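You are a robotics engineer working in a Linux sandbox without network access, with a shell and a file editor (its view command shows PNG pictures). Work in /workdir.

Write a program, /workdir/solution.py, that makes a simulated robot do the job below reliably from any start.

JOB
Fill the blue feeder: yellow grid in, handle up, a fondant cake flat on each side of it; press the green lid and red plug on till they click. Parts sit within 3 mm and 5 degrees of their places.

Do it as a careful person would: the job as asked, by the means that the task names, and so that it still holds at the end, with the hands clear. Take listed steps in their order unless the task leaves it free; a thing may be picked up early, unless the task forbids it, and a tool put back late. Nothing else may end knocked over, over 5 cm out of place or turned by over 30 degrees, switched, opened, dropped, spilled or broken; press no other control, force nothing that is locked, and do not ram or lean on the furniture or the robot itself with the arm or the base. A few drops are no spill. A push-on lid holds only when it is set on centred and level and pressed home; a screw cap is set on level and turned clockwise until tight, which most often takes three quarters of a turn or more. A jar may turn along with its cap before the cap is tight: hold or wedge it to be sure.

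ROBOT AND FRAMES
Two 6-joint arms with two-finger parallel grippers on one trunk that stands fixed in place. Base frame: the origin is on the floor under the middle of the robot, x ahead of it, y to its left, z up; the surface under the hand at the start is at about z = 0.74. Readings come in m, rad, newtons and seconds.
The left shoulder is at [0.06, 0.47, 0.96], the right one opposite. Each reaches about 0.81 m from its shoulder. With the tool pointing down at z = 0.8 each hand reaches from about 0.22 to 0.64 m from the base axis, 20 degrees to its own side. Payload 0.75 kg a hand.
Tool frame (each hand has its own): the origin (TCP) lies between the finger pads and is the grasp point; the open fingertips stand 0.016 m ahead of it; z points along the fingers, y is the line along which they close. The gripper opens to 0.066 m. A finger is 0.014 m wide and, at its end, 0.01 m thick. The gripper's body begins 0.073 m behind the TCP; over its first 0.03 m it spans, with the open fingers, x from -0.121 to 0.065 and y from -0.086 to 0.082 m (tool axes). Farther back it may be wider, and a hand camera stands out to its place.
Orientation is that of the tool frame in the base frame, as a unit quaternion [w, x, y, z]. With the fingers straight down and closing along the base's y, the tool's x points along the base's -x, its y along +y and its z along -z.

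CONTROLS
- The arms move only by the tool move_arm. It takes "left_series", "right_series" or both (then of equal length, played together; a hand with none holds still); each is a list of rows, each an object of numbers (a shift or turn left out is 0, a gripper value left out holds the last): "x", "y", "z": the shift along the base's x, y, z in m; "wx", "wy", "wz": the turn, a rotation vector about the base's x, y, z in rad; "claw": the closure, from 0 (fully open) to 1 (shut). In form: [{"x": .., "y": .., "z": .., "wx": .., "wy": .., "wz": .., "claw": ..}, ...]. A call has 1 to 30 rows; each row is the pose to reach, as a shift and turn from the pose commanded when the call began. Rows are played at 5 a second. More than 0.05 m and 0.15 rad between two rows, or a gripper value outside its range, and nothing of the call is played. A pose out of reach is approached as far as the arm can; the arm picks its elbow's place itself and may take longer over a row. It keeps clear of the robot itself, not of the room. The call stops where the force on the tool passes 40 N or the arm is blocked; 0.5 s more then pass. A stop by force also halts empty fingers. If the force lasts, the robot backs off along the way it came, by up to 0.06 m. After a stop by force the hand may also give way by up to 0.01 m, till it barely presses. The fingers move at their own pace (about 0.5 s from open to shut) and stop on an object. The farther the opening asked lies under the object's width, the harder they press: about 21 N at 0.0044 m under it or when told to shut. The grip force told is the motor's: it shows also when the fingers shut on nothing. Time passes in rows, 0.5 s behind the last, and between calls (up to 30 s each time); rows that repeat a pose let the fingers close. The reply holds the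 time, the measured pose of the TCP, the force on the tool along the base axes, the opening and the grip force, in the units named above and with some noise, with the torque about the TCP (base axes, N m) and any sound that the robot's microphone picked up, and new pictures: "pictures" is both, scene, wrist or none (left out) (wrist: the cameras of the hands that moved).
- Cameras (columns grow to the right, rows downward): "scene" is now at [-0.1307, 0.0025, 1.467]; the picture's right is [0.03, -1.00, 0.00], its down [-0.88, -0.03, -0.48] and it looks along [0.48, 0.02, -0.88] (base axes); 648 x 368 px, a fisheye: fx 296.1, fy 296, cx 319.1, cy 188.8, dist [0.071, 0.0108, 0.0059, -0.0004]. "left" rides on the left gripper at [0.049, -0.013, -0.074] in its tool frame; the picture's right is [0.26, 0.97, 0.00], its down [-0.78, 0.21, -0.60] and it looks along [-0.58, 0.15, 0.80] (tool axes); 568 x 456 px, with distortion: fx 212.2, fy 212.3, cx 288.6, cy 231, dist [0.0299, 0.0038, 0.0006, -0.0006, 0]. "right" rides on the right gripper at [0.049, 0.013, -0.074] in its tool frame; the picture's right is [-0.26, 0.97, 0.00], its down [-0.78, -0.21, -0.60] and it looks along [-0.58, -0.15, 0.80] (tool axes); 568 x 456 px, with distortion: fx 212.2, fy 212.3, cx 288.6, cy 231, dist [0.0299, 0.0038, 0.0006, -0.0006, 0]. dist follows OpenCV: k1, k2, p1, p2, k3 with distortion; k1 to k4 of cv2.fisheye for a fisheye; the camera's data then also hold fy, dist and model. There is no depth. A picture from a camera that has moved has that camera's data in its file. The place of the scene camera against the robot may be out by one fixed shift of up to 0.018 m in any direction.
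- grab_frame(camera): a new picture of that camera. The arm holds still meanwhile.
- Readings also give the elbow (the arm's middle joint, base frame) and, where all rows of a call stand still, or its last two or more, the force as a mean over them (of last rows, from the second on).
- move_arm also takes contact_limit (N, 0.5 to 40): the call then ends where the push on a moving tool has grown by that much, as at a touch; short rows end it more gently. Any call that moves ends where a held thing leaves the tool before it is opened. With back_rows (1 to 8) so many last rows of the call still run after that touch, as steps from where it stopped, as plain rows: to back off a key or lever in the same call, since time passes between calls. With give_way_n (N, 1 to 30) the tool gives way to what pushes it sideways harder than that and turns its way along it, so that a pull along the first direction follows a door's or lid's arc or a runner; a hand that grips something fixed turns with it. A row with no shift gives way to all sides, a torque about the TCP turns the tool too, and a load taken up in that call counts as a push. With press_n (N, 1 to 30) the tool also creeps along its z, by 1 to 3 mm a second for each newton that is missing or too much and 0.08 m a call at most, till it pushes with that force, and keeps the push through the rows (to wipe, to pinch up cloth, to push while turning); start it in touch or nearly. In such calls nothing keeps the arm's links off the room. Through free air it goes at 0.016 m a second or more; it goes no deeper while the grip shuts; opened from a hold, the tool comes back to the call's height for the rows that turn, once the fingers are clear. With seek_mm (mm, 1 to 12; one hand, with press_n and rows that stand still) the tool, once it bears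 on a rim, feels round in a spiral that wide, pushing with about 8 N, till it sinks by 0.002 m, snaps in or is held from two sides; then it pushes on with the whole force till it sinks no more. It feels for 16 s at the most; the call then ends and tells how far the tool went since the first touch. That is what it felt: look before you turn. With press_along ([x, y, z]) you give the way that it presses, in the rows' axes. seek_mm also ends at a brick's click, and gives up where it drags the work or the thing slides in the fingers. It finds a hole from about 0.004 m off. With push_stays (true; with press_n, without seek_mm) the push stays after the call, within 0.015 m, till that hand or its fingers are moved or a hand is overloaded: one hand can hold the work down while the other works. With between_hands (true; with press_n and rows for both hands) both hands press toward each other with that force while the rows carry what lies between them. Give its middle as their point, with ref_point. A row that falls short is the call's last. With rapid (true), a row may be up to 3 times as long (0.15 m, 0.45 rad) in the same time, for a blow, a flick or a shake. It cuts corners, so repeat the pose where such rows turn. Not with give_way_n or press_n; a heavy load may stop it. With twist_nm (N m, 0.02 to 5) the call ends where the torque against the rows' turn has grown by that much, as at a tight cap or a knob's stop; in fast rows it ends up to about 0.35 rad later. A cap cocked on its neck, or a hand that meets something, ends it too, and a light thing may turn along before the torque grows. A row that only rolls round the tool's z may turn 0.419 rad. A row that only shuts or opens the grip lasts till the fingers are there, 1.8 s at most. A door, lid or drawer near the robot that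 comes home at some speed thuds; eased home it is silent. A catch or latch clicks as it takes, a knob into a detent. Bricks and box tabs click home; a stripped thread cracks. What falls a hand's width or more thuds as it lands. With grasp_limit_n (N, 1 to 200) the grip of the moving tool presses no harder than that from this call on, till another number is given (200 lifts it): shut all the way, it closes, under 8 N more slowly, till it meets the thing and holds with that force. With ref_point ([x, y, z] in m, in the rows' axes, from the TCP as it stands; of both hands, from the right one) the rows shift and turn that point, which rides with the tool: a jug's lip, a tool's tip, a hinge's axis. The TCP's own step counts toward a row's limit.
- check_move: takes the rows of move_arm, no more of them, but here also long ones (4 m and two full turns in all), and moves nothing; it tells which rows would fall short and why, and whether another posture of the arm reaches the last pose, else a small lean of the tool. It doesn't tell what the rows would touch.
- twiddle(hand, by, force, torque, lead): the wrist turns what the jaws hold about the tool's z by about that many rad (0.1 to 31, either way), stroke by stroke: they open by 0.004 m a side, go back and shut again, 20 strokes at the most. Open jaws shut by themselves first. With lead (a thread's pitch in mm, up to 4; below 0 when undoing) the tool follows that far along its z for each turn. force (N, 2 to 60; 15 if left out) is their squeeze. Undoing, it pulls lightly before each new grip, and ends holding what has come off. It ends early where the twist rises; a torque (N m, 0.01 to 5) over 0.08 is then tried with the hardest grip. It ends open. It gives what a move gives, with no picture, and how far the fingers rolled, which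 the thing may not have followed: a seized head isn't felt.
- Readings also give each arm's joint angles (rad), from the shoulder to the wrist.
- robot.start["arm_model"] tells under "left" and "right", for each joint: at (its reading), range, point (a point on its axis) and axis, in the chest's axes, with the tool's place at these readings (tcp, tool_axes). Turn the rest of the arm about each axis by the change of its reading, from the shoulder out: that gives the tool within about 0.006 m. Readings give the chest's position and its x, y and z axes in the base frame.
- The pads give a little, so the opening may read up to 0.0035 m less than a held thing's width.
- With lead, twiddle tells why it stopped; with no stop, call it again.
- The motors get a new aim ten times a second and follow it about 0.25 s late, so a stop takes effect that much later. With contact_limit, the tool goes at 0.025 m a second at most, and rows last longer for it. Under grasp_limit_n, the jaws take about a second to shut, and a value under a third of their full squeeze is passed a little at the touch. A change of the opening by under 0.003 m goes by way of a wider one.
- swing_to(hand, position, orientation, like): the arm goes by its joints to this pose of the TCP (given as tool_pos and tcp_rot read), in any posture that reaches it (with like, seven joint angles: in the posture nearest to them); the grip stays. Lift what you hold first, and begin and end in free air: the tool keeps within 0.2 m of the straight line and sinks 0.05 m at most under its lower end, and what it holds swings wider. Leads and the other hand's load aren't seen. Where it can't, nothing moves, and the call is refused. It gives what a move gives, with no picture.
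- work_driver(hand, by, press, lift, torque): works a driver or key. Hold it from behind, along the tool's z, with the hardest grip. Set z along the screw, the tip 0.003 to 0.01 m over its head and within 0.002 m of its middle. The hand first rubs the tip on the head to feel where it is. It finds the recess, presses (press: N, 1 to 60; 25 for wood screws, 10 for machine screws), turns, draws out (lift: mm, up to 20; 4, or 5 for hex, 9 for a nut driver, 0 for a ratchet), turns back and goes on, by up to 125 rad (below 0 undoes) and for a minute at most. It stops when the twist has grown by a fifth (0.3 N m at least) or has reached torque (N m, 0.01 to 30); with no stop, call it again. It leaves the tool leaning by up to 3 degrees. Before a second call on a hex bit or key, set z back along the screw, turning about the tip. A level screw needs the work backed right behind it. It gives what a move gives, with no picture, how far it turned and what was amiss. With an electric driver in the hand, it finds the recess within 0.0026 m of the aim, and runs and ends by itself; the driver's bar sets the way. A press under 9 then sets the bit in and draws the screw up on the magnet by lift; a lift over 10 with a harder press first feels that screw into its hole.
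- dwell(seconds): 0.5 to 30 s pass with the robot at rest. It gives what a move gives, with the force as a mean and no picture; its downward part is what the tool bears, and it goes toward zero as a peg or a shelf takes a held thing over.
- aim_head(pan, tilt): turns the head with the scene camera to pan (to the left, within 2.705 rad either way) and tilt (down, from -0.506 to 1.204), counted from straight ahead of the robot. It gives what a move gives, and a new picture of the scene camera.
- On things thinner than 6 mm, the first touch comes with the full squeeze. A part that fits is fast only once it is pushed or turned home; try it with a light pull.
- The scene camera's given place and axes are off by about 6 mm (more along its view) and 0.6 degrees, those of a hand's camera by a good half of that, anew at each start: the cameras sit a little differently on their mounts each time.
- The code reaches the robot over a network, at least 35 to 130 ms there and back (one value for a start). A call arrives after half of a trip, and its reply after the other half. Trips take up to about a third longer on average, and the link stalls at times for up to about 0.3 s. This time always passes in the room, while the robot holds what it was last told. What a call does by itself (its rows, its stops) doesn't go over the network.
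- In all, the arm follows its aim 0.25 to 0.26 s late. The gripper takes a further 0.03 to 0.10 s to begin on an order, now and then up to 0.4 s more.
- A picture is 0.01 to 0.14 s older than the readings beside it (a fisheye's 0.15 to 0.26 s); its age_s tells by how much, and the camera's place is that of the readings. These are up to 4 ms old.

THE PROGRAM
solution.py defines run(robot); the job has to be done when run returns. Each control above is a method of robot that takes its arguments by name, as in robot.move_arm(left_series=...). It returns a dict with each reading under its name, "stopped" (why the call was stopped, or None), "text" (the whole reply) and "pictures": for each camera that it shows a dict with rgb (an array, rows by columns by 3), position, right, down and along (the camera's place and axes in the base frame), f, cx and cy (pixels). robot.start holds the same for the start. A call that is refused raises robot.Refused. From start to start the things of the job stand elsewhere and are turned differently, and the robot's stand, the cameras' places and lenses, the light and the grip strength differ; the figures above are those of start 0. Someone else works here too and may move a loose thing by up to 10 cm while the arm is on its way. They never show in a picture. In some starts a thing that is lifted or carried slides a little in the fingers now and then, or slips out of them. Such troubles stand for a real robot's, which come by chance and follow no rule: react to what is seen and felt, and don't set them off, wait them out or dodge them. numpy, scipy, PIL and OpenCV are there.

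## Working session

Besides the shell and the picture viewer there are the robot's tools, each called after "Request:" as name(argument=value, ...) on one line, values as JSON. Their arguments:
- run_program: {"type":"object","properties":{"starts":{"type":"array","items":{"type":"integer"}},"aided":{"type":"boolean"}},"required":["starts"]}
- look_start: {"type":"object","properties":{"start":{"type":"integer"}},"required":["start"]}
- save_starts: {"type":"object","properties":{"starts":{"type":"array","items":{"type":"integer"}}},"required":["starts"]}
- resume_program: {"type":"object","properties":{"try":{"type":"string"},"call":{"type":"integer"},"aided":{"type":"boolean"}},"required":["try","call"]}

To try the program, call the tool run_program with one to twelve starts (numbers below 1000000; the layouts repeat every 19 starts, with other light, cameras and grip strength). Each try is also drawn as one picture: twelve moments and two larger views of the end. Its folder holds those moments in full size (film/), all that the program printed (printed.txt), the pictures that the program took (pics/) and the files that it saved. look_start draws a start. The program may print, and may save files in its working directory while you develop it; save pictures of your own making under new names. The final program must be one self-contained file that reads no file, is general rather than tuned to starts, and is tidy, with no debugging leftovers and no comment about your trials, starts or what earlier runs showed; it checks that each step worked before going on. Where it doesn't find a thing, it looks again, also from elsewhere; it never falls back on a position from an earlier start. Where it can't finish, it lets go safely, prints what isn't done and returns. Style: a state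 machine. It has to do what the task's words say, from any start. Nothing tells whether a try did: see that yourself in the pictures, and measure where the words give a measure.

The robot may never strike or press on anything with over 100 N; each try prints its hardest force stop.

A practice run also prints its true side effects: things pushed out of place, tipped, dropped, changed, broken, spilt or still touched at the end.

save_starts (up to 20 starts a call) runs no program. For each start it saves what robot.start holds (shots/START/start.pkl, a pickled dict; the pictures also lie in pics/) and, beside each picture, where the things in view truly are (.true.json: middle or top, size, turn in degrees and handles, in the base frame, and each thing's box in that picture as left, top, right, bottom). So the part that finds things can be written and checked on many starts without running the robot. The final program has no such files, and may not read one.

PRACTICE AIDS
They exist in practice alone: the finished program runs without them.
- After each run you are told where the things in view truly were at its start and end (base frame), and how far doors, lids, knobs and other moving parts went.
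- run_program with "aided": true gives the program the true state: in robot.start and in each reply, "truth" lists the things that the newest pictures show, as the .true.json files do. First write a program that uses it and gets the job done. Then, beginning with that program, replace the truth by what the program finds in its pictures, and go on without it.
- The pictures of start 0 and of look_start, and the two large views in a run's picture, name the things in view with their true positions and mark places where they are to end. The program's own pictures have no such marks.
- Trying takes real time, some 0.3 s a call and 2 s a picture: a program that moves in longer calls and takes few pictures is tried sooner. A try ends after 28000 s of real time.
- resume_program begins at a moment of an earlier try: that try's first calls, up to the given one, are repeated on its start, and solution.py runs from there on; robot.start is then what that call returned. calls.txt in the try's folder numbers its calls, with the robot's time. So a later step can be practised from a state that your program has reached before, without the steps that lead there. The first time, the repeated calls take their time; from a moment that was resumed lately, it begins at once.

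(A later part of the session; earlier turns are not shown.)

```bash
cd /workdir && ls -la dev runs && wc -l dev/p*.py && cat dev/build.py && cat dev/p1_geom.py dev/p2_shapes.py dev/p2b_parts.py
```

```text
dev:
total 156
drwxr-xr-x 2 agent agent  4096 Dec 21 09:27 .
drwxr-xr-x 8 agent agent  4096 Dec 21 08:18 ..
-rw-r--r-- 1 agent agent   458 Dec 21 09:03 build.py
-rw-r--r-- 1 agent agent  3196 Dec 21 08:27 cal.py
-rw-r--r-- 1 agent agent  1886 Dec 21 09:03 hooks.py
-rw-r--r-- 1 agent agent  1339 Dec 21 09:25 jt.py
-rw-r--r-- 1 agent agent  1136 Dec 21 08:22 kin0.py
-rw-r--r-- 1 agent agent   831 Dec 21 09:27 lib.py
-rw-r--r-- 1 agent agent   971 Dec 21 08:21 mont.py
-rw-r--r-- 1 agent agent   881 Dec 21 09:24 ov.py
-rw-r--r-- 1 agent agent  1830 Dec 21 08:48 p1_geom.py
-rw-r--r-- 1 agent agent  4721 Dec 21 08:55 p2_shapes.py
-rw-r--r-- 1 agent agent  1203 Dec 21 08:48 p2b_parts.py
-rw-r--r-- 1 agent agent 11470 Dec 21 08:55 p3_view.py
-rw-r--r-- 1 agent agent  2930 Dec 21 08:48 p4_search.py
-rw-r--r-- 1 agent agent  5117 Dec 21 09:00 p5_arm.py
-rw-r--r-- 1 agent agent  8274 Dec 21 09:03 p6_belief.py
-rw-r--r-- 1 agent agent  9291 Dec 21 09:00 p7_plan.py
-rw-r--r-- 1 agent agent  7159 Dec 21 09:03 p8_rig.py
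-rw-r--r-- 1 agent agent  7522 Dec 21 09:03 p9_job.py
-rw-r--r-- 1 agent agent   857 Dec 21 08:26 t1.py
-rw-r--r-- 1 agent agent  3313 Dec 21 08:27 t2.py
-rw-r--r-- 1 agent agent  1386 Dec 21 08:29 t3.py
-rw-r--r-- 1 agent agent  1502 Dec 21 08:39 t4.py
-rw-r--r-- 1 agent agent  3344 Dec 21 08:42 t5.py
-rw-r--r-- 1 agent agent  1474 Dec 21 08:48 t6.py
-rw-r--r-- 1 agent agent  1652 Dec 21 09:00 t7.py
-rw-r--r-- 1 agent agent  1579 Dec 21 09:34 x1.py
-rw-r--r-- 1 agent agent  2049 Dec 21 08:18 xlib.py

runs:
total 36
drwxr-xr-x 9 agent agent 4096 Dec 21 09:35 .
drwxr-xr-x 8 agent agent 4096 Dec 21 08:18 ..
drwxr-xr-x 3 agent agent 4096 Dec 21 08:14 002_start1
drwxr-xr-x 4 agent agent 4096 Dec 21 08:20 003_start0
drwxr-xr-x 4 agent agent 4096 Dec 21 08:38 004_start0
drwxr-xr-x 4 agent agent 4096 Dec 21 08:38 004_start11
drwxr-xr-x 4 agent agent 4096 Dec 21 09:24 005_start0
drwxr-xr-x 4 agent agent 4096 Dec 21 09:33 006_start0
drwxr-xr-x 4 agent agent 4096 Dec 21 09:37 007_start0
   77 dev/p1_geom.py
  100 dev/p2_shapes.py
   31 dev/p2b_parts.py
  213 dev/p3_view.py
   51 dev/p4_search.py
   96 dev/p5_arm.py
  169 dev/p6_belief.py
  159 dev/p7_plan.py
  151 dev/p8_rig.py
  167 dev/p9_job.py
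 1214 total
import sys,re
parts=('p1_geom','p2_shapes','p2b_parts','p3_view','p4_search','p5_arm','p6_belief','p7_plan','p8_rig','p9_job')
src='\n'.join(open(f'/workdir/dev/{f}.py').read() for f in parts)
if 'final' in sys.argv: src=''.join(l for l in src.splitlines(True) if not l.rstrip().endswith('#dev'))
else: src+=open('/workdir/dev/hooks.py').read()
compile(src,'solution','exec')
open('/workdir/solution.py','w').write(src); print(len(src.splitlines()),'lines')
import collections
import itertools

import cv2
import numpy as np
from scipy.spatial.transform import Rotation

MM = 0.001
DEG = np.pi / 180
TABLE = 0.74
UP = np.array([0.0, 0.0, 1.0])


# ------------------------------------------------------------------ poses

def turn(vector):
    return cv2.Rodrigues(np.asarray(vector, float))[0]


def turn_vector(matrix):
    return Rotation.from_matrix(matrix).as_rotvec()


def pose(position=(0, 0, 0), rotation=np.eye(3)):
    result = np.eye(4)
    result[:3, :3], result[:3, 3] = rotation, position
    return result


def flat_pose(x, y, z, yaw=0.0):
    return pose((x, y, z), turn(UP * yaw))


def inverse(p):
    return pose(-p[:3, :3].T @ p[:3, 3], p[:3, :3].T)


def apply(p, points):
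    return np.asarray(points) @ p[:3, :3].T + p[:3, 3]


def nudged(p, step):
    """The pose shifted by step[:3] and turned about its own origin by step[3:]."""
    return pose(p[:3, 3] + step[:3], turn(step[3:]) @ p[:3, :3])


def difference(a, b):
    """The step that nudges b onto a."""
    return np.r_[a[:3, 3] - b[:3, 3], turn_vector(a[:3, :3] @ b[:3, :3].T)]


def yaw_of(p):
    return np.arctan2(p[1, 0], p[0, 0])


def wrapped(angle, period=2 * np.pi):
    return (angle + period / 2) % period - period / 2


def unit(vectors):
    return vectors / np.maximum(np.linalg.norm(vectors, axis=-1, keepdims=True), 1e-12)


def orthonormal(matrix):
    u, _, v = np.linalg.svd(matrix)
    return u @ v


def angle_about(axis, a, b):
    """The turn about axis that takes a toward b."""
    return np.arctan2(np.linalg.det([axis, a, b]), a @ b - (a @ axis) * (b @ axis))


def variances(shift, angle):
    """A pose's covariance from spreads in mm and degrees, each one number or three."""
    return np.diag(np.r_[np.broadcast_to(shift, 3) * MM, np.broadcast_to(angle, 3) * DEG] ** 2)


# ------------------------------------------------------------------ shapes

class Shape:
    """A part as boxes and upright drums, with sample points along its edges.

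    Its origin is the middle of its underside. Lengths are given in mm.
    """

    SPACING = 3.0

    def __init__(self, colour, extent=(0, 0, 0)):
        self.colour = colour
        self.half_length, self.half_width, self.height = np.array(extent) * MM
        self.boxes, self.drums, self.samples = [], [], []

    def _add(self, points, tangent, normal_a, normal_b, rounding, mark):
        columns = [np.broadcast_to(c, points.shape) for c in (points * MM, tangent, normal_a, normal_b)]
        extras = np.broadcast_to([rounding * MM, mark * MM], (len(points), 2))
        self.samples.append(np.hstack(columns + [extras]))

    def _line(self, start, end, normal_a, normal_b, rounding=0.0, mark=0, spacing=SPACING):
        length = np.linalg.norm(end - start)
        if length > 6:
            steps = np.linspace(2.5, length - 2.5, max(2, int(length / spacing)))
            tangent = (end - start) / length
            self._add(start + steps[:, None] * tangent, tangent, normal_a, normal_b, rounding, mark)

    def _circle(self, radius, z, outward, upward, rounding=0.0, mark=0):
        angles = np.linspace(0, 2 * np.pi, 60, endpoint=False)
        radial = np.c_[np.cos(angles), np.sin(angles), 0 * angles]
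        self._add(radial * radius + UP * z, np.cross(UP, radial), radial * outward, UP * upward, rounding, mark)

    def box(self, xs, ys, zs, rounding=0.0):
        bounds, axes = np.array([xs, ys, zs], float), np.eye(3)
        self.boxes.append(bounds.T * MM)
        for along, i, j in itertools.product(range(3), (0, 1), (0, 1)):
            a, b = (along + 1) % 3, (along + 2) % 3
            corner = axes[a] * bounds[a, i] + axes[b] * bounds[b, j]
            ends = [corner + axes[along] * value for value in bounds[along]]
            self._line(*ends, axes[a] * (2 * i - 1), axes[b] * (2 * j - 1), rounding)
        return self

    def drum(self, radius, zs, rounding=(0.0, 0.0)):
        self.drums.append(np.array([radius, *zs]) * MM)
        self._circle(radius, zs[0], 1, -1, rounding[0])
        self._circle(radius, zs[1], 1, 1, rounding[1])
        return self

    def slot(self, xs, ys, z):
        """The outline of an opening in a level face."""
        corners = np.array([[xs[0], ys[0], z], [xs[1], ys[0], z], [xs[1], ys[1], z], [xs[0], ys[1], z]], float)
        gap = min(np.ptp(xs), np.ptp(ys))
        for start, end in zip(corners, np.roll(corners, -1, 0)):
            self._line(start, end, np.cross(UP, unit(end - start)), UP, mark=gap, spacing=7.0)
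        return self

    def bore(self, radius, z):
        self._circle(radius, z, -1, 1, mark=radius)
        return self

    def edges(self, eye):
        """Edge samples, with the outlines of the drums as seen from eye."""
        rows = list(self.samples)
        reach, bearing = np.hypot(*eye[:2]), np.arctan2(eye[1], eye[0])
        for radius, low, high in self.drums:
            for side in (-1, 1) if reach > radius * 1.1 else ():
                angle = bearing + side * np.arccos(radius / reach)
                radial = np.array([np.cos(angle), np.sin(angle), 0])
                rows.append([np.r_[radial * radius + UP * z, UP, radial, radial, 0, 0]
                             for z in np.linspace(low + 2 * MM, high - 2 * MM, 7)])
        return np.vstack(rows)

    def hit(self, eye, rays):
        """How far each ray goes till it meets the shape, and which face it meets."""
        depth, face = np.full(len(rays), np.inf), np.zeros(len(rays), int)
        rays = np.where(np.abs(rays) < 1e-9, 1e-9, rays)

        def keep(near, far, faces):
            nearer = (near <= far) & (near > 0) & (near < depth)
            depth[nearer], face[nearer] = near[nearer], faces[nearer]

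        for low, high in self.boxes:
            a, b = (low - eye) / rays, (high - eye) / rays
            near = np.minimum(a, b)
            keep(near.max(1), np.maximum(a, b).min(1), near.argmax(1))
        for radius, low, high in self.drums:
            square, half = (rays[:, :2] ** 2).sum(1), rays[:, :2] @ eye[:2]
            root = half ** 2 - square * (eye[:2] @ eye[:2] - radius ** 2)
            spread = np.sqrt(np.maximum(root, 0))
            a, b = (low - eye[2]) / rays[:, 2], (high - eye[2]) / rays[:, 2]
            side, cap = (-half - spread) / square, np.minimum(a, b)
            far = np.where(root > 0, np.minimum((spread - half) / square, np.maximum(a, b)), -np.inf)
            keep(np.maximum(side, cap), far, np.where(cap > side, 2, 3))
        return depth, face


def span(half):
    return -half, half


def feeder_shape():
    shape = Shape('blue', (58, 66, 54)).box(span(55.5), span(63.5), (0, 3))
    for side in (-1, 1):
        shape.box(sorted((side * 55.5, side * 58)), span(66), (0, 54))
        shape.box(span(58), sorted((side * 63.5, side * 66)), (0, 54))
        shape.slot(span(40), sorted((side * 17.5, side * 43.5)), 3)
    return shape


def grid_shape():
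    shape = Shape('yellow', (54, 62, 45)).box(span(54), span(62), (0, 2.7)).box(span(40), span(2), (1, 45), 1.5)
    for side, row, column in itertools.product((-1, 1), range(6), (-34, 0, 34)):
        y = side * (10.3 + 8 * row)
        shape.slot((column - 14.5, column + 14.5), (y - 2.2, y + 2.2), 2.7)
    return shape


FEEDER, GRID, LID, PLUG = 'feeder', 'grid', 'lid', 'plug'
CAKES = ('first cake', 'second cake')
CAKE_SHAPE = Shape('cream', (50, 21, 38)).box(span(50), span(21), (0, 38), 2.5)
SHAPES = {
    FEEDER: feeder_shape(),
    LID: Shape('green', (61.5, 69.5, 28)).box(span(61.5), span(69.5), (0, 10.5)).drum(18.5, (10.5, 28), (0, 1.5))
    .bore(10.3, 28),
    GRID: grid_shape(),
    CAKES[0]: CAKE_SHAPE,
    CAKES[1]: CAKE_SHAPE,
    PLUG: Shape('red', (15, 15, 23)).drum(15, (8, 23), (1, 2)).drum(9, (0, 8)),
}
```

```bash
cd /workdir && cat dev/p3_view.py dev/p4_search.py
```

```text
# ------------------------------------------------------------------ pictures

def ramp(value, low, high):
    return np.clip((value - low) / (high - low), 0, 1)


class View:
    """One picture with its lens, its place as read, and maps of the parts' colours."""

    def __init__(self, picture, white=None):
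        self.rgb = picture['rgb'].astype(np.float32)
        self.size = np.array(self.rgb.shape[1::-1])
        self.focal = np.array([picture['f'], picture['fy']])
        self.centre = np.array([picture['cx'], picture['cy']])
        self.dist = np.asarray(picture['dist'], float)
        self.fisheye = picture['model'] == 'fisheye'
        axes = np.c_[picture['right'], picture['down'], picture['along']]
        self.read_pose = pose(picture['position'], orthonormal(axes))
        self.smooth = cv2.GaussianBlur(self.rgb, (0, 0), 0.7)
        self.white = self._table_tint() if white is None else white
        red, green, blue = np.moveaxis(np.log(self.smooth / self.white + 10), 2, 0)
        self.light = green
        self.cream = 2 * green - red - blue
        self.maps = {
            'blue': ramp(np.minimum(blue - red, 2 * (blue - green)), 0.15, 0.35),
            'green': ramp(np.minimum(green - red, green - blue), 0.08, 0.22),
            'yellow': ramp(green - blue - 2 * np.maximum(red - green - 0.2, 0), 0.3, 0.6) * ramp(red - green, -0.15, 0),
            'red': ramp(red - green - np.maximum(green - blue, 0), 0.25, 0.5),
        }
        grey = 1 - np.max(list(self.maps.values()), axis=0)
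        self.dark = grey * ramp(-green, -np.log(72), -np.log(55))
        self.maps['cream'] = grey * (1 - self.dark)
        self.maps['black'] = grey * ramp(-green, -np.log(110), -np.log(80))

    def _table_tint(self):
        pixels = self.smooth[::3, ::3].reshape(-1, 3)
        pale = pixels[(pixels.min(1) > 80) & (pixels.max(1) < 245) & (pixels.min(1) > 0.66 * pixels.max(1))]
        return np.median(pale / pale[:, 1:2], axis=0).astype(np.float32) if len(pale) > 50 else np.ones(3, np.float32)

    def _distort(self, xy):
        square = (xy ** 2).sum(-1, keepdims=True)
        if self.fisheye:
            radius = np.sqrt(square) + 1e-12
            angle = np.arctan(radius)
            return xy / radius * angle * (1 + sum(k * angle ** (2 * i + 2) for i, k in enumerate(self.dist)))
        k1, k2, p1, p2, k3 = self.dist
        square = np.minimum(square, 5.0)
        x, y = xy[..., :1], xy[..., 1:]
        skew = np.concatenate([2 * p1 * x * y + p2 * (square + 2 * x * x),
                               p1 * (square + 2 * y * y) + 2 * p2 * x * y], -1)
        return xy * (1 + square * (k1 + square * (k2 + square * k3))) + skew

    def project(self, points):
        """Pixels of points given in the camera's frame; far outside for what lies behind it."""
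        depth = points[..., 2:]
        pixels = self._distort(points[..., :2] / np.maximum(depth, 1e-3)) * self.focal + self.centre
        return np.where(depth > 5 * MM, pixels, -1e3)

    def rays(self, pixels):
        goal = (np.asarray(pixels, float) - self.centre) / self.focal
        xy = goal.copy()
        for _ in range(25 if self.fisheye else 8):
            xy = xy * (np.linalg.norm(goal, axis=-1, keepdims=True) + 1e-9) / (
                np.linalg.norm(self._distort(xy), axis=-1, keepdims=True) + 1e-9)
        xy = xy + (not self.fisheye) * (goal - self._distort(xy))
        return unit(np.concatenate([xy, np.ones_like(xy[..., :1])], -1))

    def inside(self, pixels, margin=0):
        return ((pixels >= margin) & (pixels <= self.size - 1 - margin)).all(-1)

    @staticmethod
    def sample(image, pixels):
        """The image's values at a two-dimensional array of pixels."""
        return cv2.remap(image, pixels.astype(np.float32), None, cv2.INTER_LINEAR, borderMode=cv2.BORDER_REPLICATE)


OUTLINE, CREASE, MARK = range(3)
Sighting = collections.namedtuple('Sighting', 'place information pull edges support')


def first_hits(bodies, rays):
    """For rays from the camera: depth, index of the body met (-1 for none) and its face."""
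    depth, body, face = np.full(len(rays), np.inf), np.full(len(rays), -1), np.zeros(len(rays), int)
    for index, (shape, place) in enumerate(bodies):
        d, f = shape.hit(inverse(place)[:3, 3], rays @ place[:3, :3])
        nearer = d < depth
        depth[nearer], body[nearer], face[nearer] = d[nearer], index, f[nearer]
    return depth, body, face


def expected_edges(view, bodies, index):
    """Where the edges of one of the bodies (shape, pose in the camera's frame) should show.

    Returns points in the body's frame, their pixels, outward normals in the picture and kinds.
    """
    shape, place = bodies[index]
    eye = inverse(place)[:3, 3]
    rows = shape.edges(eye)
    rows = rows[view.inside(view.project(apply(place, rows[:, :3])), 5)]
    points, tangent, a, b = (rows[:, i:i + 3] for i in (0, 3, 6, 9))
    rounding, gap, mark = rows[:, 12:13], rows[:, 13], rows[:, 13] > 0
    sight = unit(points - eye)
    depth = np.linalg.norm(points - eye, axis=1)
    across = unit(np.cross(tangent, sight))
    across *= np.where((across * np.where(mark[:, None], a, a + b)).sum(1) < 0, -1, 1)[:, None]
    probes = np.vstack([unit(sight + across * offset / view.focal[0]) for offset in (-2.5, -0.1, 0.1, 2.5)])
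    depths, met, faces = (found.reshape(4, -1) for found in first_hits(bodies, probes @ place[:3, :3].T))
    body_in, body_0, body_1, body_out = met
    face_in, face_0, face_1, face_out = faces
    nearest = depths[1:3].min(0)
    shows = (nearest > depth - 1.5 * MM) & (body_0 == index) & (body_in == index)
    shows &= np.abs((sight * tangent).sum(1)) < 0.97
    outline = ~mark & (body_1 != index) & (body_out != index)
    within = (body_1 == index) & (body_out == index) & (face_in == face_0) & (face_out == face_1)
    crease = ~mark & within & (face_0 != face_1) & (nearest < depth + 3 * MM)
    resolved = gap * (across * a).sum(1) * view.focal[0] / depth > 3.5
    keep = shows & (outline | crease | (resolved & within & ((sight * b).sum(1) < -0.35)))
    facing = ((sight * a).sum(1) < 0) & ((sight * b).sum(1) < 0)
    points = points + rounding * (np.where(facing[:, None], unit(a + b), across) - a - b)
    points, tangent, across = points[keep], tangent[keep], across[keep]
    pixels = view.project(apply(place, points))
    along = unit(view.project(apply(place, points + tangent * 1e-4)) - pixels)
    normals = along[:, ::-1] * [1, -1]
    normals *= np.sign((normals * (view.project(apply(place, points + across * 1e-4)) - pixels)).sum(1))[:, None]
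    kinds = np.where(outline, OUTLINE, np.where(mark, MARK, CREASE))[keep]
    return points, pixels, normals, kinds


def find_edges(view, colour, pixels, normals, kinds, reach):
    """Searches along each normal for the edge. Returns its offset in pixels and a weight."""
    pad = 5
    offsets = np.arange(-2 * reach - pad, 2 * reach + pad + 1) / 2
    line = pixels[:, None] + normals[:, None] * offsets[:, None]
    aside = normals[:, None, ::-1] * [1, -1]
    profile = sum(view.sample(view.smooth, line + aside * shift) for shift in (-1, 0, 1)) / 3
    own, dark = view.sample(view.maps[colour], line), view.sample(view.dark, line)
    count = len(offsets) - 2 * pad

    def at(values, shift):
        return values[:, pad + shift:pad + shift + count]

    slope = np.gradient(profile, axis=1) * 2
    strength = np.linalg.norm(slope, axis=2)
    peak = (at(strength, 0) >= at(strength, -1)) & (at(strength, 0) > at(strength, 1))
    inner, outer = at(own, -4), at(own, 4)
    if colour == 'cream':
        tint = view.sample(view.cream, line)
        fits = inner * np.maximum(1 - outer, ramp(at(tint, -5) - at(tint, 5), 0.0, 0.04))
    else:
        fits = inner * (1 - outer)
    fits = np.where((kinds == OUTLINE)[:, None], fits, inner * outer)
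    darker = at(slope[..., 0] + slope[..., 1], 0) < 0
    fits = np.where((kinds == MARK)[:, None], inner * np.maximum(darker, 1 - outer), fits)
    fits = fits * view.inside(at(line, 0), 3) * ramp(at(strength, 0), 1.5, 5.0)
    score = peak * fits * np.minimum(at(strength, 0), 25) ** 0.5 * np.exp(-0.7 * (offsets[pad:-pad] / reach) ** 2)
    best, rows = score.argmax(1), np.arange(len(pixels))
    before, middle, after = (at(strength, shift)[rows, best] for shift in (-1, 0, 1))
    fine = np.clip(0.5 * (after - before) / np.maximum(2 * middle - before - after, 1e-6), -0.5, 0.5)
    weight = (score[rows, best] > 0) * ramp(fits[rows, best], 0.3, 0.7)
    return offsets[pad:-pad][best] + fine / 2, weight, at(dark, 5)[rows, best]


def edge_slopes(view, place, points, normals):
    """Pixels of a body's points, and how they move along the normals as its pose is nudged."""
    seen = apply(place, points)
    pixels = view.project(seen)
    by_shift = np.stack([((view.project(seen + axis * 1e-5) - pixels) * normals).sum(1) / 1e-5
                         for axis in np.eye(3)], 1)
    return pixels, np.c_[by_shift, np.cross(seen - place[:3, 3], by_shift)]


def fit_pose(view, place, prior, spread, points, targets, normals, weights, reach):
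    """Robustly moves a pose so that its points fall on the edges found. Also returns the information."""
    stiffness = np.linalg.inv(spread)
    for _ in range(4):
        pixels, slopes = edge_slopes(view, place, points, normals)
        misses = ((pixels - targets) * normals).sum(1)
        weighted = slopes.T * weights / (1 + (misses / (reach / 4)) ** 2) * min(1, 3 / reach) ** 2
        information, pull = weighted @ slopes, weighted @ misses
        step = -np.linalg.solve(information + stiffness, pull + stiffness @ difference(place, prior))
        place = nudged(place, step)
    return place, information, pull + information @ step, misses


def track(view, bodies, index, spread):
    """Fits one of the bodies to the picture, starting from its pose, which has the covariance spread."""
    bodies = list(bodies)
    shape, prior = bodies[index]
    place, reach, last_rounds = prior, None, 2
    while last_rounds:
        bodies[index] = shape, place
        points, pixels, normals, kinds = expected_edges(view, bodies, index)
        if len(points) < 12:
            return None
        if reach is None:
            slopes = edge_slopes(view, place, points, normals)[1]
            reach = int(np.clip(2 * np.percentile(np.sqrt(((slopes @ spread) * slopes).sum(1)), 75), 4, 36))
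        offsets, weights, hidden = find_edges(view, shape.colour, pixels, normals, kinds, reach)
        if reach > 4 and shape.colour != 'cream' and (weights[kinds == OUTLINE] > 0.5).sum() > 25:
            weights = weights * (kinds == OUTLINE)
        weights = weights * (1 - hidden * (kinds == OUTLINE))
        spacing = Shape.SPACING * MM * view.focal[0] / np.linalg.norm(apply(place, points), axis=1)
        trust = weights * np.minimum(spacing / 4, 1) * np.array([1.0, 0.4, 0.4])[kinds]
        place, information, pull, misses = fit_pose(
            view, place, prior, spread, points, pixels + normals * offsets[:, None], normals, trust, reach)
        last_rounds -= reach == 2
        reach = max(2, int(reach * 0.7))
    covered = view.sample(view.dark, pixels[:, None] + normals[:, None] * [[-2.5], [2.5]]).max(1) > 0.5
    counted = ~covered & ((kinds == OUTLINE) | (kinds == MARK))
    matched = (weights > 0.3) & (np.abs(misses) < 1.0)
    return Sighting(place, information, pull, int(matched.sum()), (matched & counted).sum() / (counted.sum() + 5))


# ------------------------------------------------------------------ searching the table

CELL = 2.5 * MM
SEARCH_CENTRE, SEARCH_RADIUS = np.array([0.46, 0.05]), 0.62
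SEARCH_XS, SEARCH_YS = (0.15, 0.78), (-0.52, 0.62)


def rectangle_scores(evidence, length, width, weakest_side):
    """For each cell, how much a rectangle of that many cells stands out from its four sides."""
    band = 4
    inside = cv2.blur(evidence, (length - 2, width - 2))
    flank, end = cv2.blur(evidence, (length - 2, band - 1)), cv2.blur(evidence, (band - 1, width - 2))
    sides = [np.roll(strip, sign * (size + band) // 2, axis)
             for strip, size, axis in ((flank, width, 0), (end, length, 1)) for sign in (-1, 1)]
    mean = inside - sum(sides) / 4
    return 0.7 * (inside - np.max(sides, axis=0)) + 0.3 * np.minimum(mean, 0.3) if weakest_side else mean


def likely_places(view, camera, shape, count):
    """Poses on the table at which the picture looks most like that shape, best first."""
    cream = shape.colour == 'cream'
    height = {'cream': shape.height, 'red': 0.018, 'blue': 0.027}.get(shape.colour, 0.006)
    half = int(SEARCH_RADIUS / CELL)
    x, y = np.meshgrid(*(centre + np.arange(-half, half + 1) * CELL for centre in SEARCH_CENTRE))
    pixels = view.project(apply(inverse(camera), np.stack([x, y, np.full_like(x, TABLE + height)], -1)))
    own = view.sample(view.maps[shape.colour], pixels) * view.inside(pixels)
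    if cream:
        tone = view.sample(view.light + 1.5 * view.cream, pixels)
        level = np.median(tone[own > 0.9]) if (own > 0.9).any() else 0
        coarse = np.clip((np.where(own > 0.9, tone, level) - level) * 200 + 128, 0, 255).astype(np.uint8)
        relief = tone - level - (cv2.medianBlur(coarse, 61).astype(np.float32) - 128) / 200
        evidence = np.where(own > 0.9, np.clip(relief, -0.05, 0.3), -0.05).astype(np.float32)
    else:
        evidence = own.astype(np.float32)
    length, width = (2 * int(size / CELL) + 1 for size in (shape.half_length, shape.half_width))
    best, best_yaw = np.zeros_like(evidence), np.zeros_like(evidence)
    for degrees in range(0, 180, 180 if shape.colour == 'red' else 6):
        rotation = cv2.getRotationMatrix2D((half, half), degrees, 1)
        scores = rectangle_scores(cv2.warpAffine(evidence, rotation, x.shape), length, width, cream)
        scores = cv2.warpAffine(scores, rotation, x.shape, flags=cv2.INTER_LINEAR | cv2.WARP_INVERSE_MAP)
        best_yaw[scores > best] = degrees * DEG
        best = np.maximum(best, scores)
    best *= (x > SEARCH_XS[0]) & (x < SEARCH_XS[1]) & (y > SEARCH_YS[0]) & (y < SEARCH_YS[1])
    places = []
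    while len(places) < count and best.max() > (0.04 if cream else 0.25):
        at = np.unravel_index(best.argmax(), best.shape)
        places.append(flat_pose(x[at], y[at], TABLE, best_yaw[at]))
        best[np.hypot(x - x[at], y - y[at]) < 2 * shape.half_width] = 0
    return places
```

```bash
cd /workdir && cat dev/p5_arm.py dev/p6_belief.py
```

```text
# ------------------------------------------------------------------ arms

SIDES = ('left', 'right')
PAD = pose((3.6 * MM, 0, 9.5 * MM))  # the hand's frame, between the pads 6 mm behind the fingertips, in the tool's
PLAY = np.array([3.0, 16.0, 9.0, 4.0, 6.0, 4.0]) * 1e-3  # how far friction lets each joint trail its command
OPEN = 0.066


def nominal_mount(side):
    sign = 1 if side == 'left' else -1
    axes = np.c_[[0.26 * sign, 0.97, 0], [-0.78, 0.21 * sign, -0.6], [-0.58, 0.15 * sign, 0.8]]
    return inverse(PAD) @ pose((0.049, -0.013 * sign, -0.074), orthonormal(axes))


def calibrate_mount(view, side, opening):
    """The hand camera's pose in the hand's frame, from the outlines of the open fingers. None if they don't show."""
    points, tangents, outward = [], [], []
    for sign in (-1, 1):
        inner = opening / MM / 2 + 0.35
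        lines = (((5, inner + 1.7, 5.7), (0.266, 0.253, -1), np.linspace(3, 24, 12), (1, 1, 0)),
                 ((0, inner, 5.7), (1, 0, 0), np.linspace(-2.4, 2.4, 6), (0, -1, 1)),
                 ((-5, inner, 5.7), (-0.266, 0.057, -1), np.linspace(3, 36, 12), (-1, -1, 0)))
        for start, direction, steps, out in lines:
            for step in steps:
                points.append((start + step * np.array(direction)) * [1, sign, 1] * MM)
                tangents.append(np.array(direction) * [1, sign, 1])
                outward.append(np.array(out) * [1, sign, 1])
    points, tangents, outward = map(np.array, (points, tangents, outward))
    place = prior = inverse(nominal_mount(side))
    for reach in (26, 24, 16, 8, 4, 2):
        pixels = view.project(apply(place, points))
        normals = unit(view.project(apply(place, points + tangents * 1e-4)) - pixels)[:, ::-1] * [1, -1]
        normals *= np.sign((normals * (view.project(apply(place, points + outward * 1e-4)) - pixels)).sum(1))[:, None]
        offsets, weights, _ = find_edges(view, 'black', pixels, normals, np.full(len(points), OUTLINE), reach)
        place, _, _, misses = fit_pose(view, place, prior, variances(6, 0.3), points,
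                                       pixels + normals * offsets[:, None], normals, weights * 3, reach)
    return inverse(place) if ((weights > 0.5) & (np.abs(misses) < 0.7)).sum() > 0.8 * len(points) else None


class Arm:
    """One arm's kinematics and its latest readings."""

    JOINTS = [0, 1, 3, 4, 5, 6]

    def __init__(self, side, start):
        model = start['arm_model'][side]
        chest = pose(start['chest position'], orthonormal(np.array(start['chest axes']).T))
        self.side = side
        self.rest = np.array(model['at'])[self.JOINTS]
        self.limits = np.array(model['range'])[self.JOINTS]
        self.points = apply(chest, model['point'])[self.JOINTS]
        self.axes = unit(np.array(model['axis'])[self.JOINTS] @ chest[:3, :3].T)
        self.tool = chest @ pose(model['tcp'], orthonormal(np.array(model['tool_axes']).T))
        self.shoulder = self.points[1]
        self.play = np.zeros(6)
        self.read(start)

    def read(self, reply):
        self.joints = np.array(reply[f'{self.side}_joint angles'])[self.JOINTS]
        self.opening = reply[f'{self.side}_width']

    def forward(self, joints):
        rotation, shift = np.eye(3), np.zeros(3)
        for axis, point, change in zip(self.axes, self.points, joints - self.rest):
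            step = turn(axis * change)
            shift, rotation = shift + rotation @ (point - step @ point), rotation @ step
        return pose(shift, rotation) @ self.tool

    def elbow(self, joints):
        waist, lift = self.axes[:2] * (joints - self.rest)[:2, None]
        return self.shoulder + turn(waist) @ turn(lift) @ (self.points[2] - self.shoulder)

    def wrist(self, tool):
        return apply(tool @ inverse(self.tool), self.points[4])

    def solve(self, tool):
        """The joints for a pose of the tool, elbow up and wrist bent down; None beyond the arm's length."""
        waist, lift, bend, twist, pitch, roll = self.axes
        upper, fore = self.points[2] - self.shoulder, self.points[4] - self.points[2]
        goal = self.wrist(tool) - self.shoulder
        cosine = (goal @ goal - upper @ upper - fore @ fore) / (2 * np.linalg.norm(upper) * np.linalg.norm(fore))
        if abs(cosine) > 0.995:
            return None
        change = np.zeros(6)
        change[0] = angle_about(waist, upper + fore, goal)
        change[2] = np.arccos(cosine) - angle_about(bend, upper, fore)
        change[1] = angle_about(lift, upper + turn(bend * change[2]) @ fore, turn(-waist * change[0]) @ goal)
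        arm = turn(waist * change[0]) @ turn(lift * change[1]) @ turn(bend * change[2])
        remaining = arm.T @ tool[:3, :3] @ self.tool[:3, :3].T
        change[4] = np.arccos(np.clip(twist @ remaining @ roll, -1, 1)) - angle_about(pitch, twist, roll)
        change[3] = angle_about(twist, turn(pitch * change[4]) @ roll, remaining @ roll)
        remaining = turn(-pitch * change[4]) @ turn(-twist * change[3]) @ remaining
        change[5] = angle_about(roll, pitch, remaining @ pitch)
        return wrapped(self.rest + change)


# ------------------------------------------------------------------ belief

class Belief:
    """A Kalman estimate of the arms' reading errors, the scene camera's pose and the parts' poses.

    A part's pose is kept relative to its parent: the table (None), a hand or another part.
    """

    def __init__(self, arms):
        self.arms = arms
        self.mounts = {side: nominal_mount(side) for side in SIDES}
        self.parents = {}
        self.values, self.blocks = {}, {}
        names = [side + kind for side in SIDES for kind in (' joints', ' pad')] + ['scene', *SHAPES]
        for index, name in enumerate(names):
            self.blocks[name] = slice(6 * index, 6 * index + 6)
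        self.cov = np.zeros((6 * len(names), 6 * len(names)))
        for side in SIDES:
            self._reset(side + ' joints', np.zeros(6), np.diag((np.array([1, 1.2, 1.2, 3, 2, 2.5]) * DEG) ** 2))
            self._reset(side + ' pad', PAD, variances(3.5, 0.5))

    def _reset(self, name, value, spread):
        block = self.blocks[name]
        self.cov[block, :] = self.cov[:, block] = 0
        self.cov[block, block], self.values[name] = spread, value

    def loosen(self, name, spread):
        self.cov[self.blocks[name], self.blocks[name]] += spread

    def set_scene_camera(self, read_pose):
        self._reset('scene', read_pose, variances(10, 0.7))

    def set_mount(self, side, mount):
        self.mounts[side] = mount
        self._reset(side + ' pad', PAD, variances(1.2, 0.5))

    def arm_moved(self, side, change):
        """The readings' errors drift with the posture."""
        drift = np.array([1.5, 2.5, 3, 4, 4, 4]) ** 2 * 1e-6 * np.abs(change).max()
        self.loosen(side + ' joints', np.diag(drift + (np.abs(change) > 0) * 0.7e-3 ** 2 + 0.2e-3 ** 2))

    def put(self, name, place, parent, spread):
        """Starts a part afresh at that pose in the base frame."""
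        self.parents[name] = parent
        self._reset(name, inverse(self.place(parent)) @ place, spread)

    def forget(self, name):
        self.parents.pop(name, None)

    def held_by(self, side):
        return [name for name, parent in self.parents.items() if parent == side]

    def place(self, name, values=None):
        """The pose of a part or a hand in the base frame."""
        values = values or self.values
        if name is None:
            return np.eye(4)
        if name in SIDES:
            return self.arms[name].forward(self.arms[name].joints + values[name + ' joints']) @ values[name + ' pad']
        return self.place(self.parents[name], values) @ values[name]

    def camera(self, name, values=None):
        return (values or self.values)['scene'] if name == 'scene' else self.place(name, values) @ self.mounts[name]

    def joints_for(self, side, hand):
        """The readings at which the hand truly has that pose, or None."""
        joints = self.arms[side].solve(hand @ inverse(self.values[side + ' pad']))
        return None if joints is None else joints - self.values[side + ' joints']

    def hand_at(self, side, joints):
        return self.arms[side].forward(joints + self.values[side + ' joints']) @ self.values[side + ' pad']

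    def _chain(self, name):
        if name is None or name == 'scene':
            return [name] if name else []
        return [name + ' joints', name + ' pad'] if name in SIDES else [name] + self._chain(self.parents[name])

    @staticmethod
    def _stepped(value, step):
        return value + step if value.ndim == 1 else nudged(value, step)

    def relative(self, camera, name):
        """A part's pose in a camera's frame, and how it changes with the whole estimate."""
        def seen(values):
            return inverse(self.camera(camera, values)) @ self.place(name, values)

        here, slopes = seen(self.values), np.zeros((6, len(self.cov)))
        for key in set(self._chain(camera)) ^ set(self._chain(name)):
            for index, step in enumerate(np.eye(6) * 1e-5):
                moved = seen({**self.values, key: self._stepped(self.values[key], step)})
                slopes[:, self.blocks[key].start + index] = difference(moved, here) / 1e-5
        return here, slopes

    def leeway(self, name):
        """How far a part may have been moved or have slid unnoticed, in its parent's frame."""
        if self.parents[name] is None:
            return variances((7, 7, 0), (0, 0, 5))
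        return variances(3, 4) if self.parents[name] in SIDES else variances(1, 1)

    def expectation(self, camera, name):
        """The covariance within which a camera should search for a part."""
        slopes = self.relative(camera, name)[1]
        own = slopes[:, self.blocks[name]]
        return slopes @ self.cov @ slopes.T + own @ self.leeway(name) @ own.T + variances(0.7, 0.4)

    def fuse(self, camera, name, sighting):
        """Takes a sighting in. One that surprises is put down to the part having moved."""
        scale = np.r_[np.ones(3), np.full(3, 20.0)]
        strengths, directions = np.linalg.eigh(sighting.information * np.outer(scale, scale))
        roots, directions = np.sqrt(strengths[strengths > 1e3]), directions[:, strengths > 1e3]
        whiten = (directions * roots).T / scale
        offset = directions.T @ (sighting.pull * scale) / roots
        noise = np.eye(len(roots)) + whiten @ variances(0.08, 0.08) @ whiten.T
        start, step, surprise = dict(self.values), np.zeros(len(self.cov)), 0.0
        for round_ in range(3):
            here, slopes = self.relative(camera, name)
            slopes = whiten @ slopes
            miss = slopes @ step - whiten @ difference(here, sighting.place) - offset
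            if round_ == 0:
                surprise = miss @ np.linalg.solve(slopes @ self.cov @ slopes.T + noise, miss)
                if surprise > 30:
                    self.loosen(name, self.leeway(name))
                    if camera in SIDES:
                        self.arm_moved(camera, np.full(6, 0.3))
            gain = self.cov @ slopes.T @ np.linalg.inv(slopes @ self.cov @ slopes.T + noise)
            step = gain @ miss
            self.values = {key: self._stepped(value, step[self.blocks[key]]) for key, value in start.items()}
        self.cov -= gain @ slopes @ self.cov
        self.cov = (self.cov + self.cov.T) / 2
        self.surprise = surprise  #dev

    def bodies(self, camera):
        """The names of the known parts, and their shapes and poses in a camera's frame."""
        to_camera = inverse(self.camera(camera))
        names = list(self.parents)
        return names, [(SHAPES[name], to_camera @ self.place(name)) for name in names]

    def sight(self, camera, view, name):
        names, bodies = self.bodies(camera)
        return track(view, bodies, names.index(name), self.expectation(camera, name))

    def search(self, camera, view, name):
        """Searches the whole table for a part; if it is found, it is put there. Returns the sighting or None."""
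        shape, found = SHAPES[name], []
        yaws = {'blue': range(0, 180, 30), 'cream': (0,), 'red': (0,)}.get(shape.colour, (0, 90))
        spread = variances((8, 8, 0.1), (0.1, 0.1, 0.1 if name == PLUG else 12))
        self.forget(name)
        twins = [self.place(other)[:3, 3] for other in self.parents if SHAPES[other] is shape]
        for place in likely_places(view, self.camera(camera), shape, 4 if name in CAKES else 2):
            if any(np.linalg.norm(place[:3, 3] - twin) < 0.035 for twin in twins):
                continue
            for yaw in yaws:
                turned = place @ flat_pose(0, 0, 0, yaw * DEG)
                self.put(name, turned, None, spread)
                sighting = self.sight(camera, view, name)
                if sighting and sighting.support > 0.5 and sighting.edges > 25:
                    found.append((sighting, turned))
            if found and name not in CAKES:
                break
        self.forget(name)
        if not found:
            return None
        sighting = max(found, key=lambda entry: entry[0].support)[0]
        place = self.camera(camera) @ sighting.place
        self.put(name, flat_pose(*place[:2, 3], TABLE, yaw_of(place)), None, spread * np.r_[10, 10, 1, 1, 1, 1])
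        self.fuse(camera, name, sighting)
        return sighting
```

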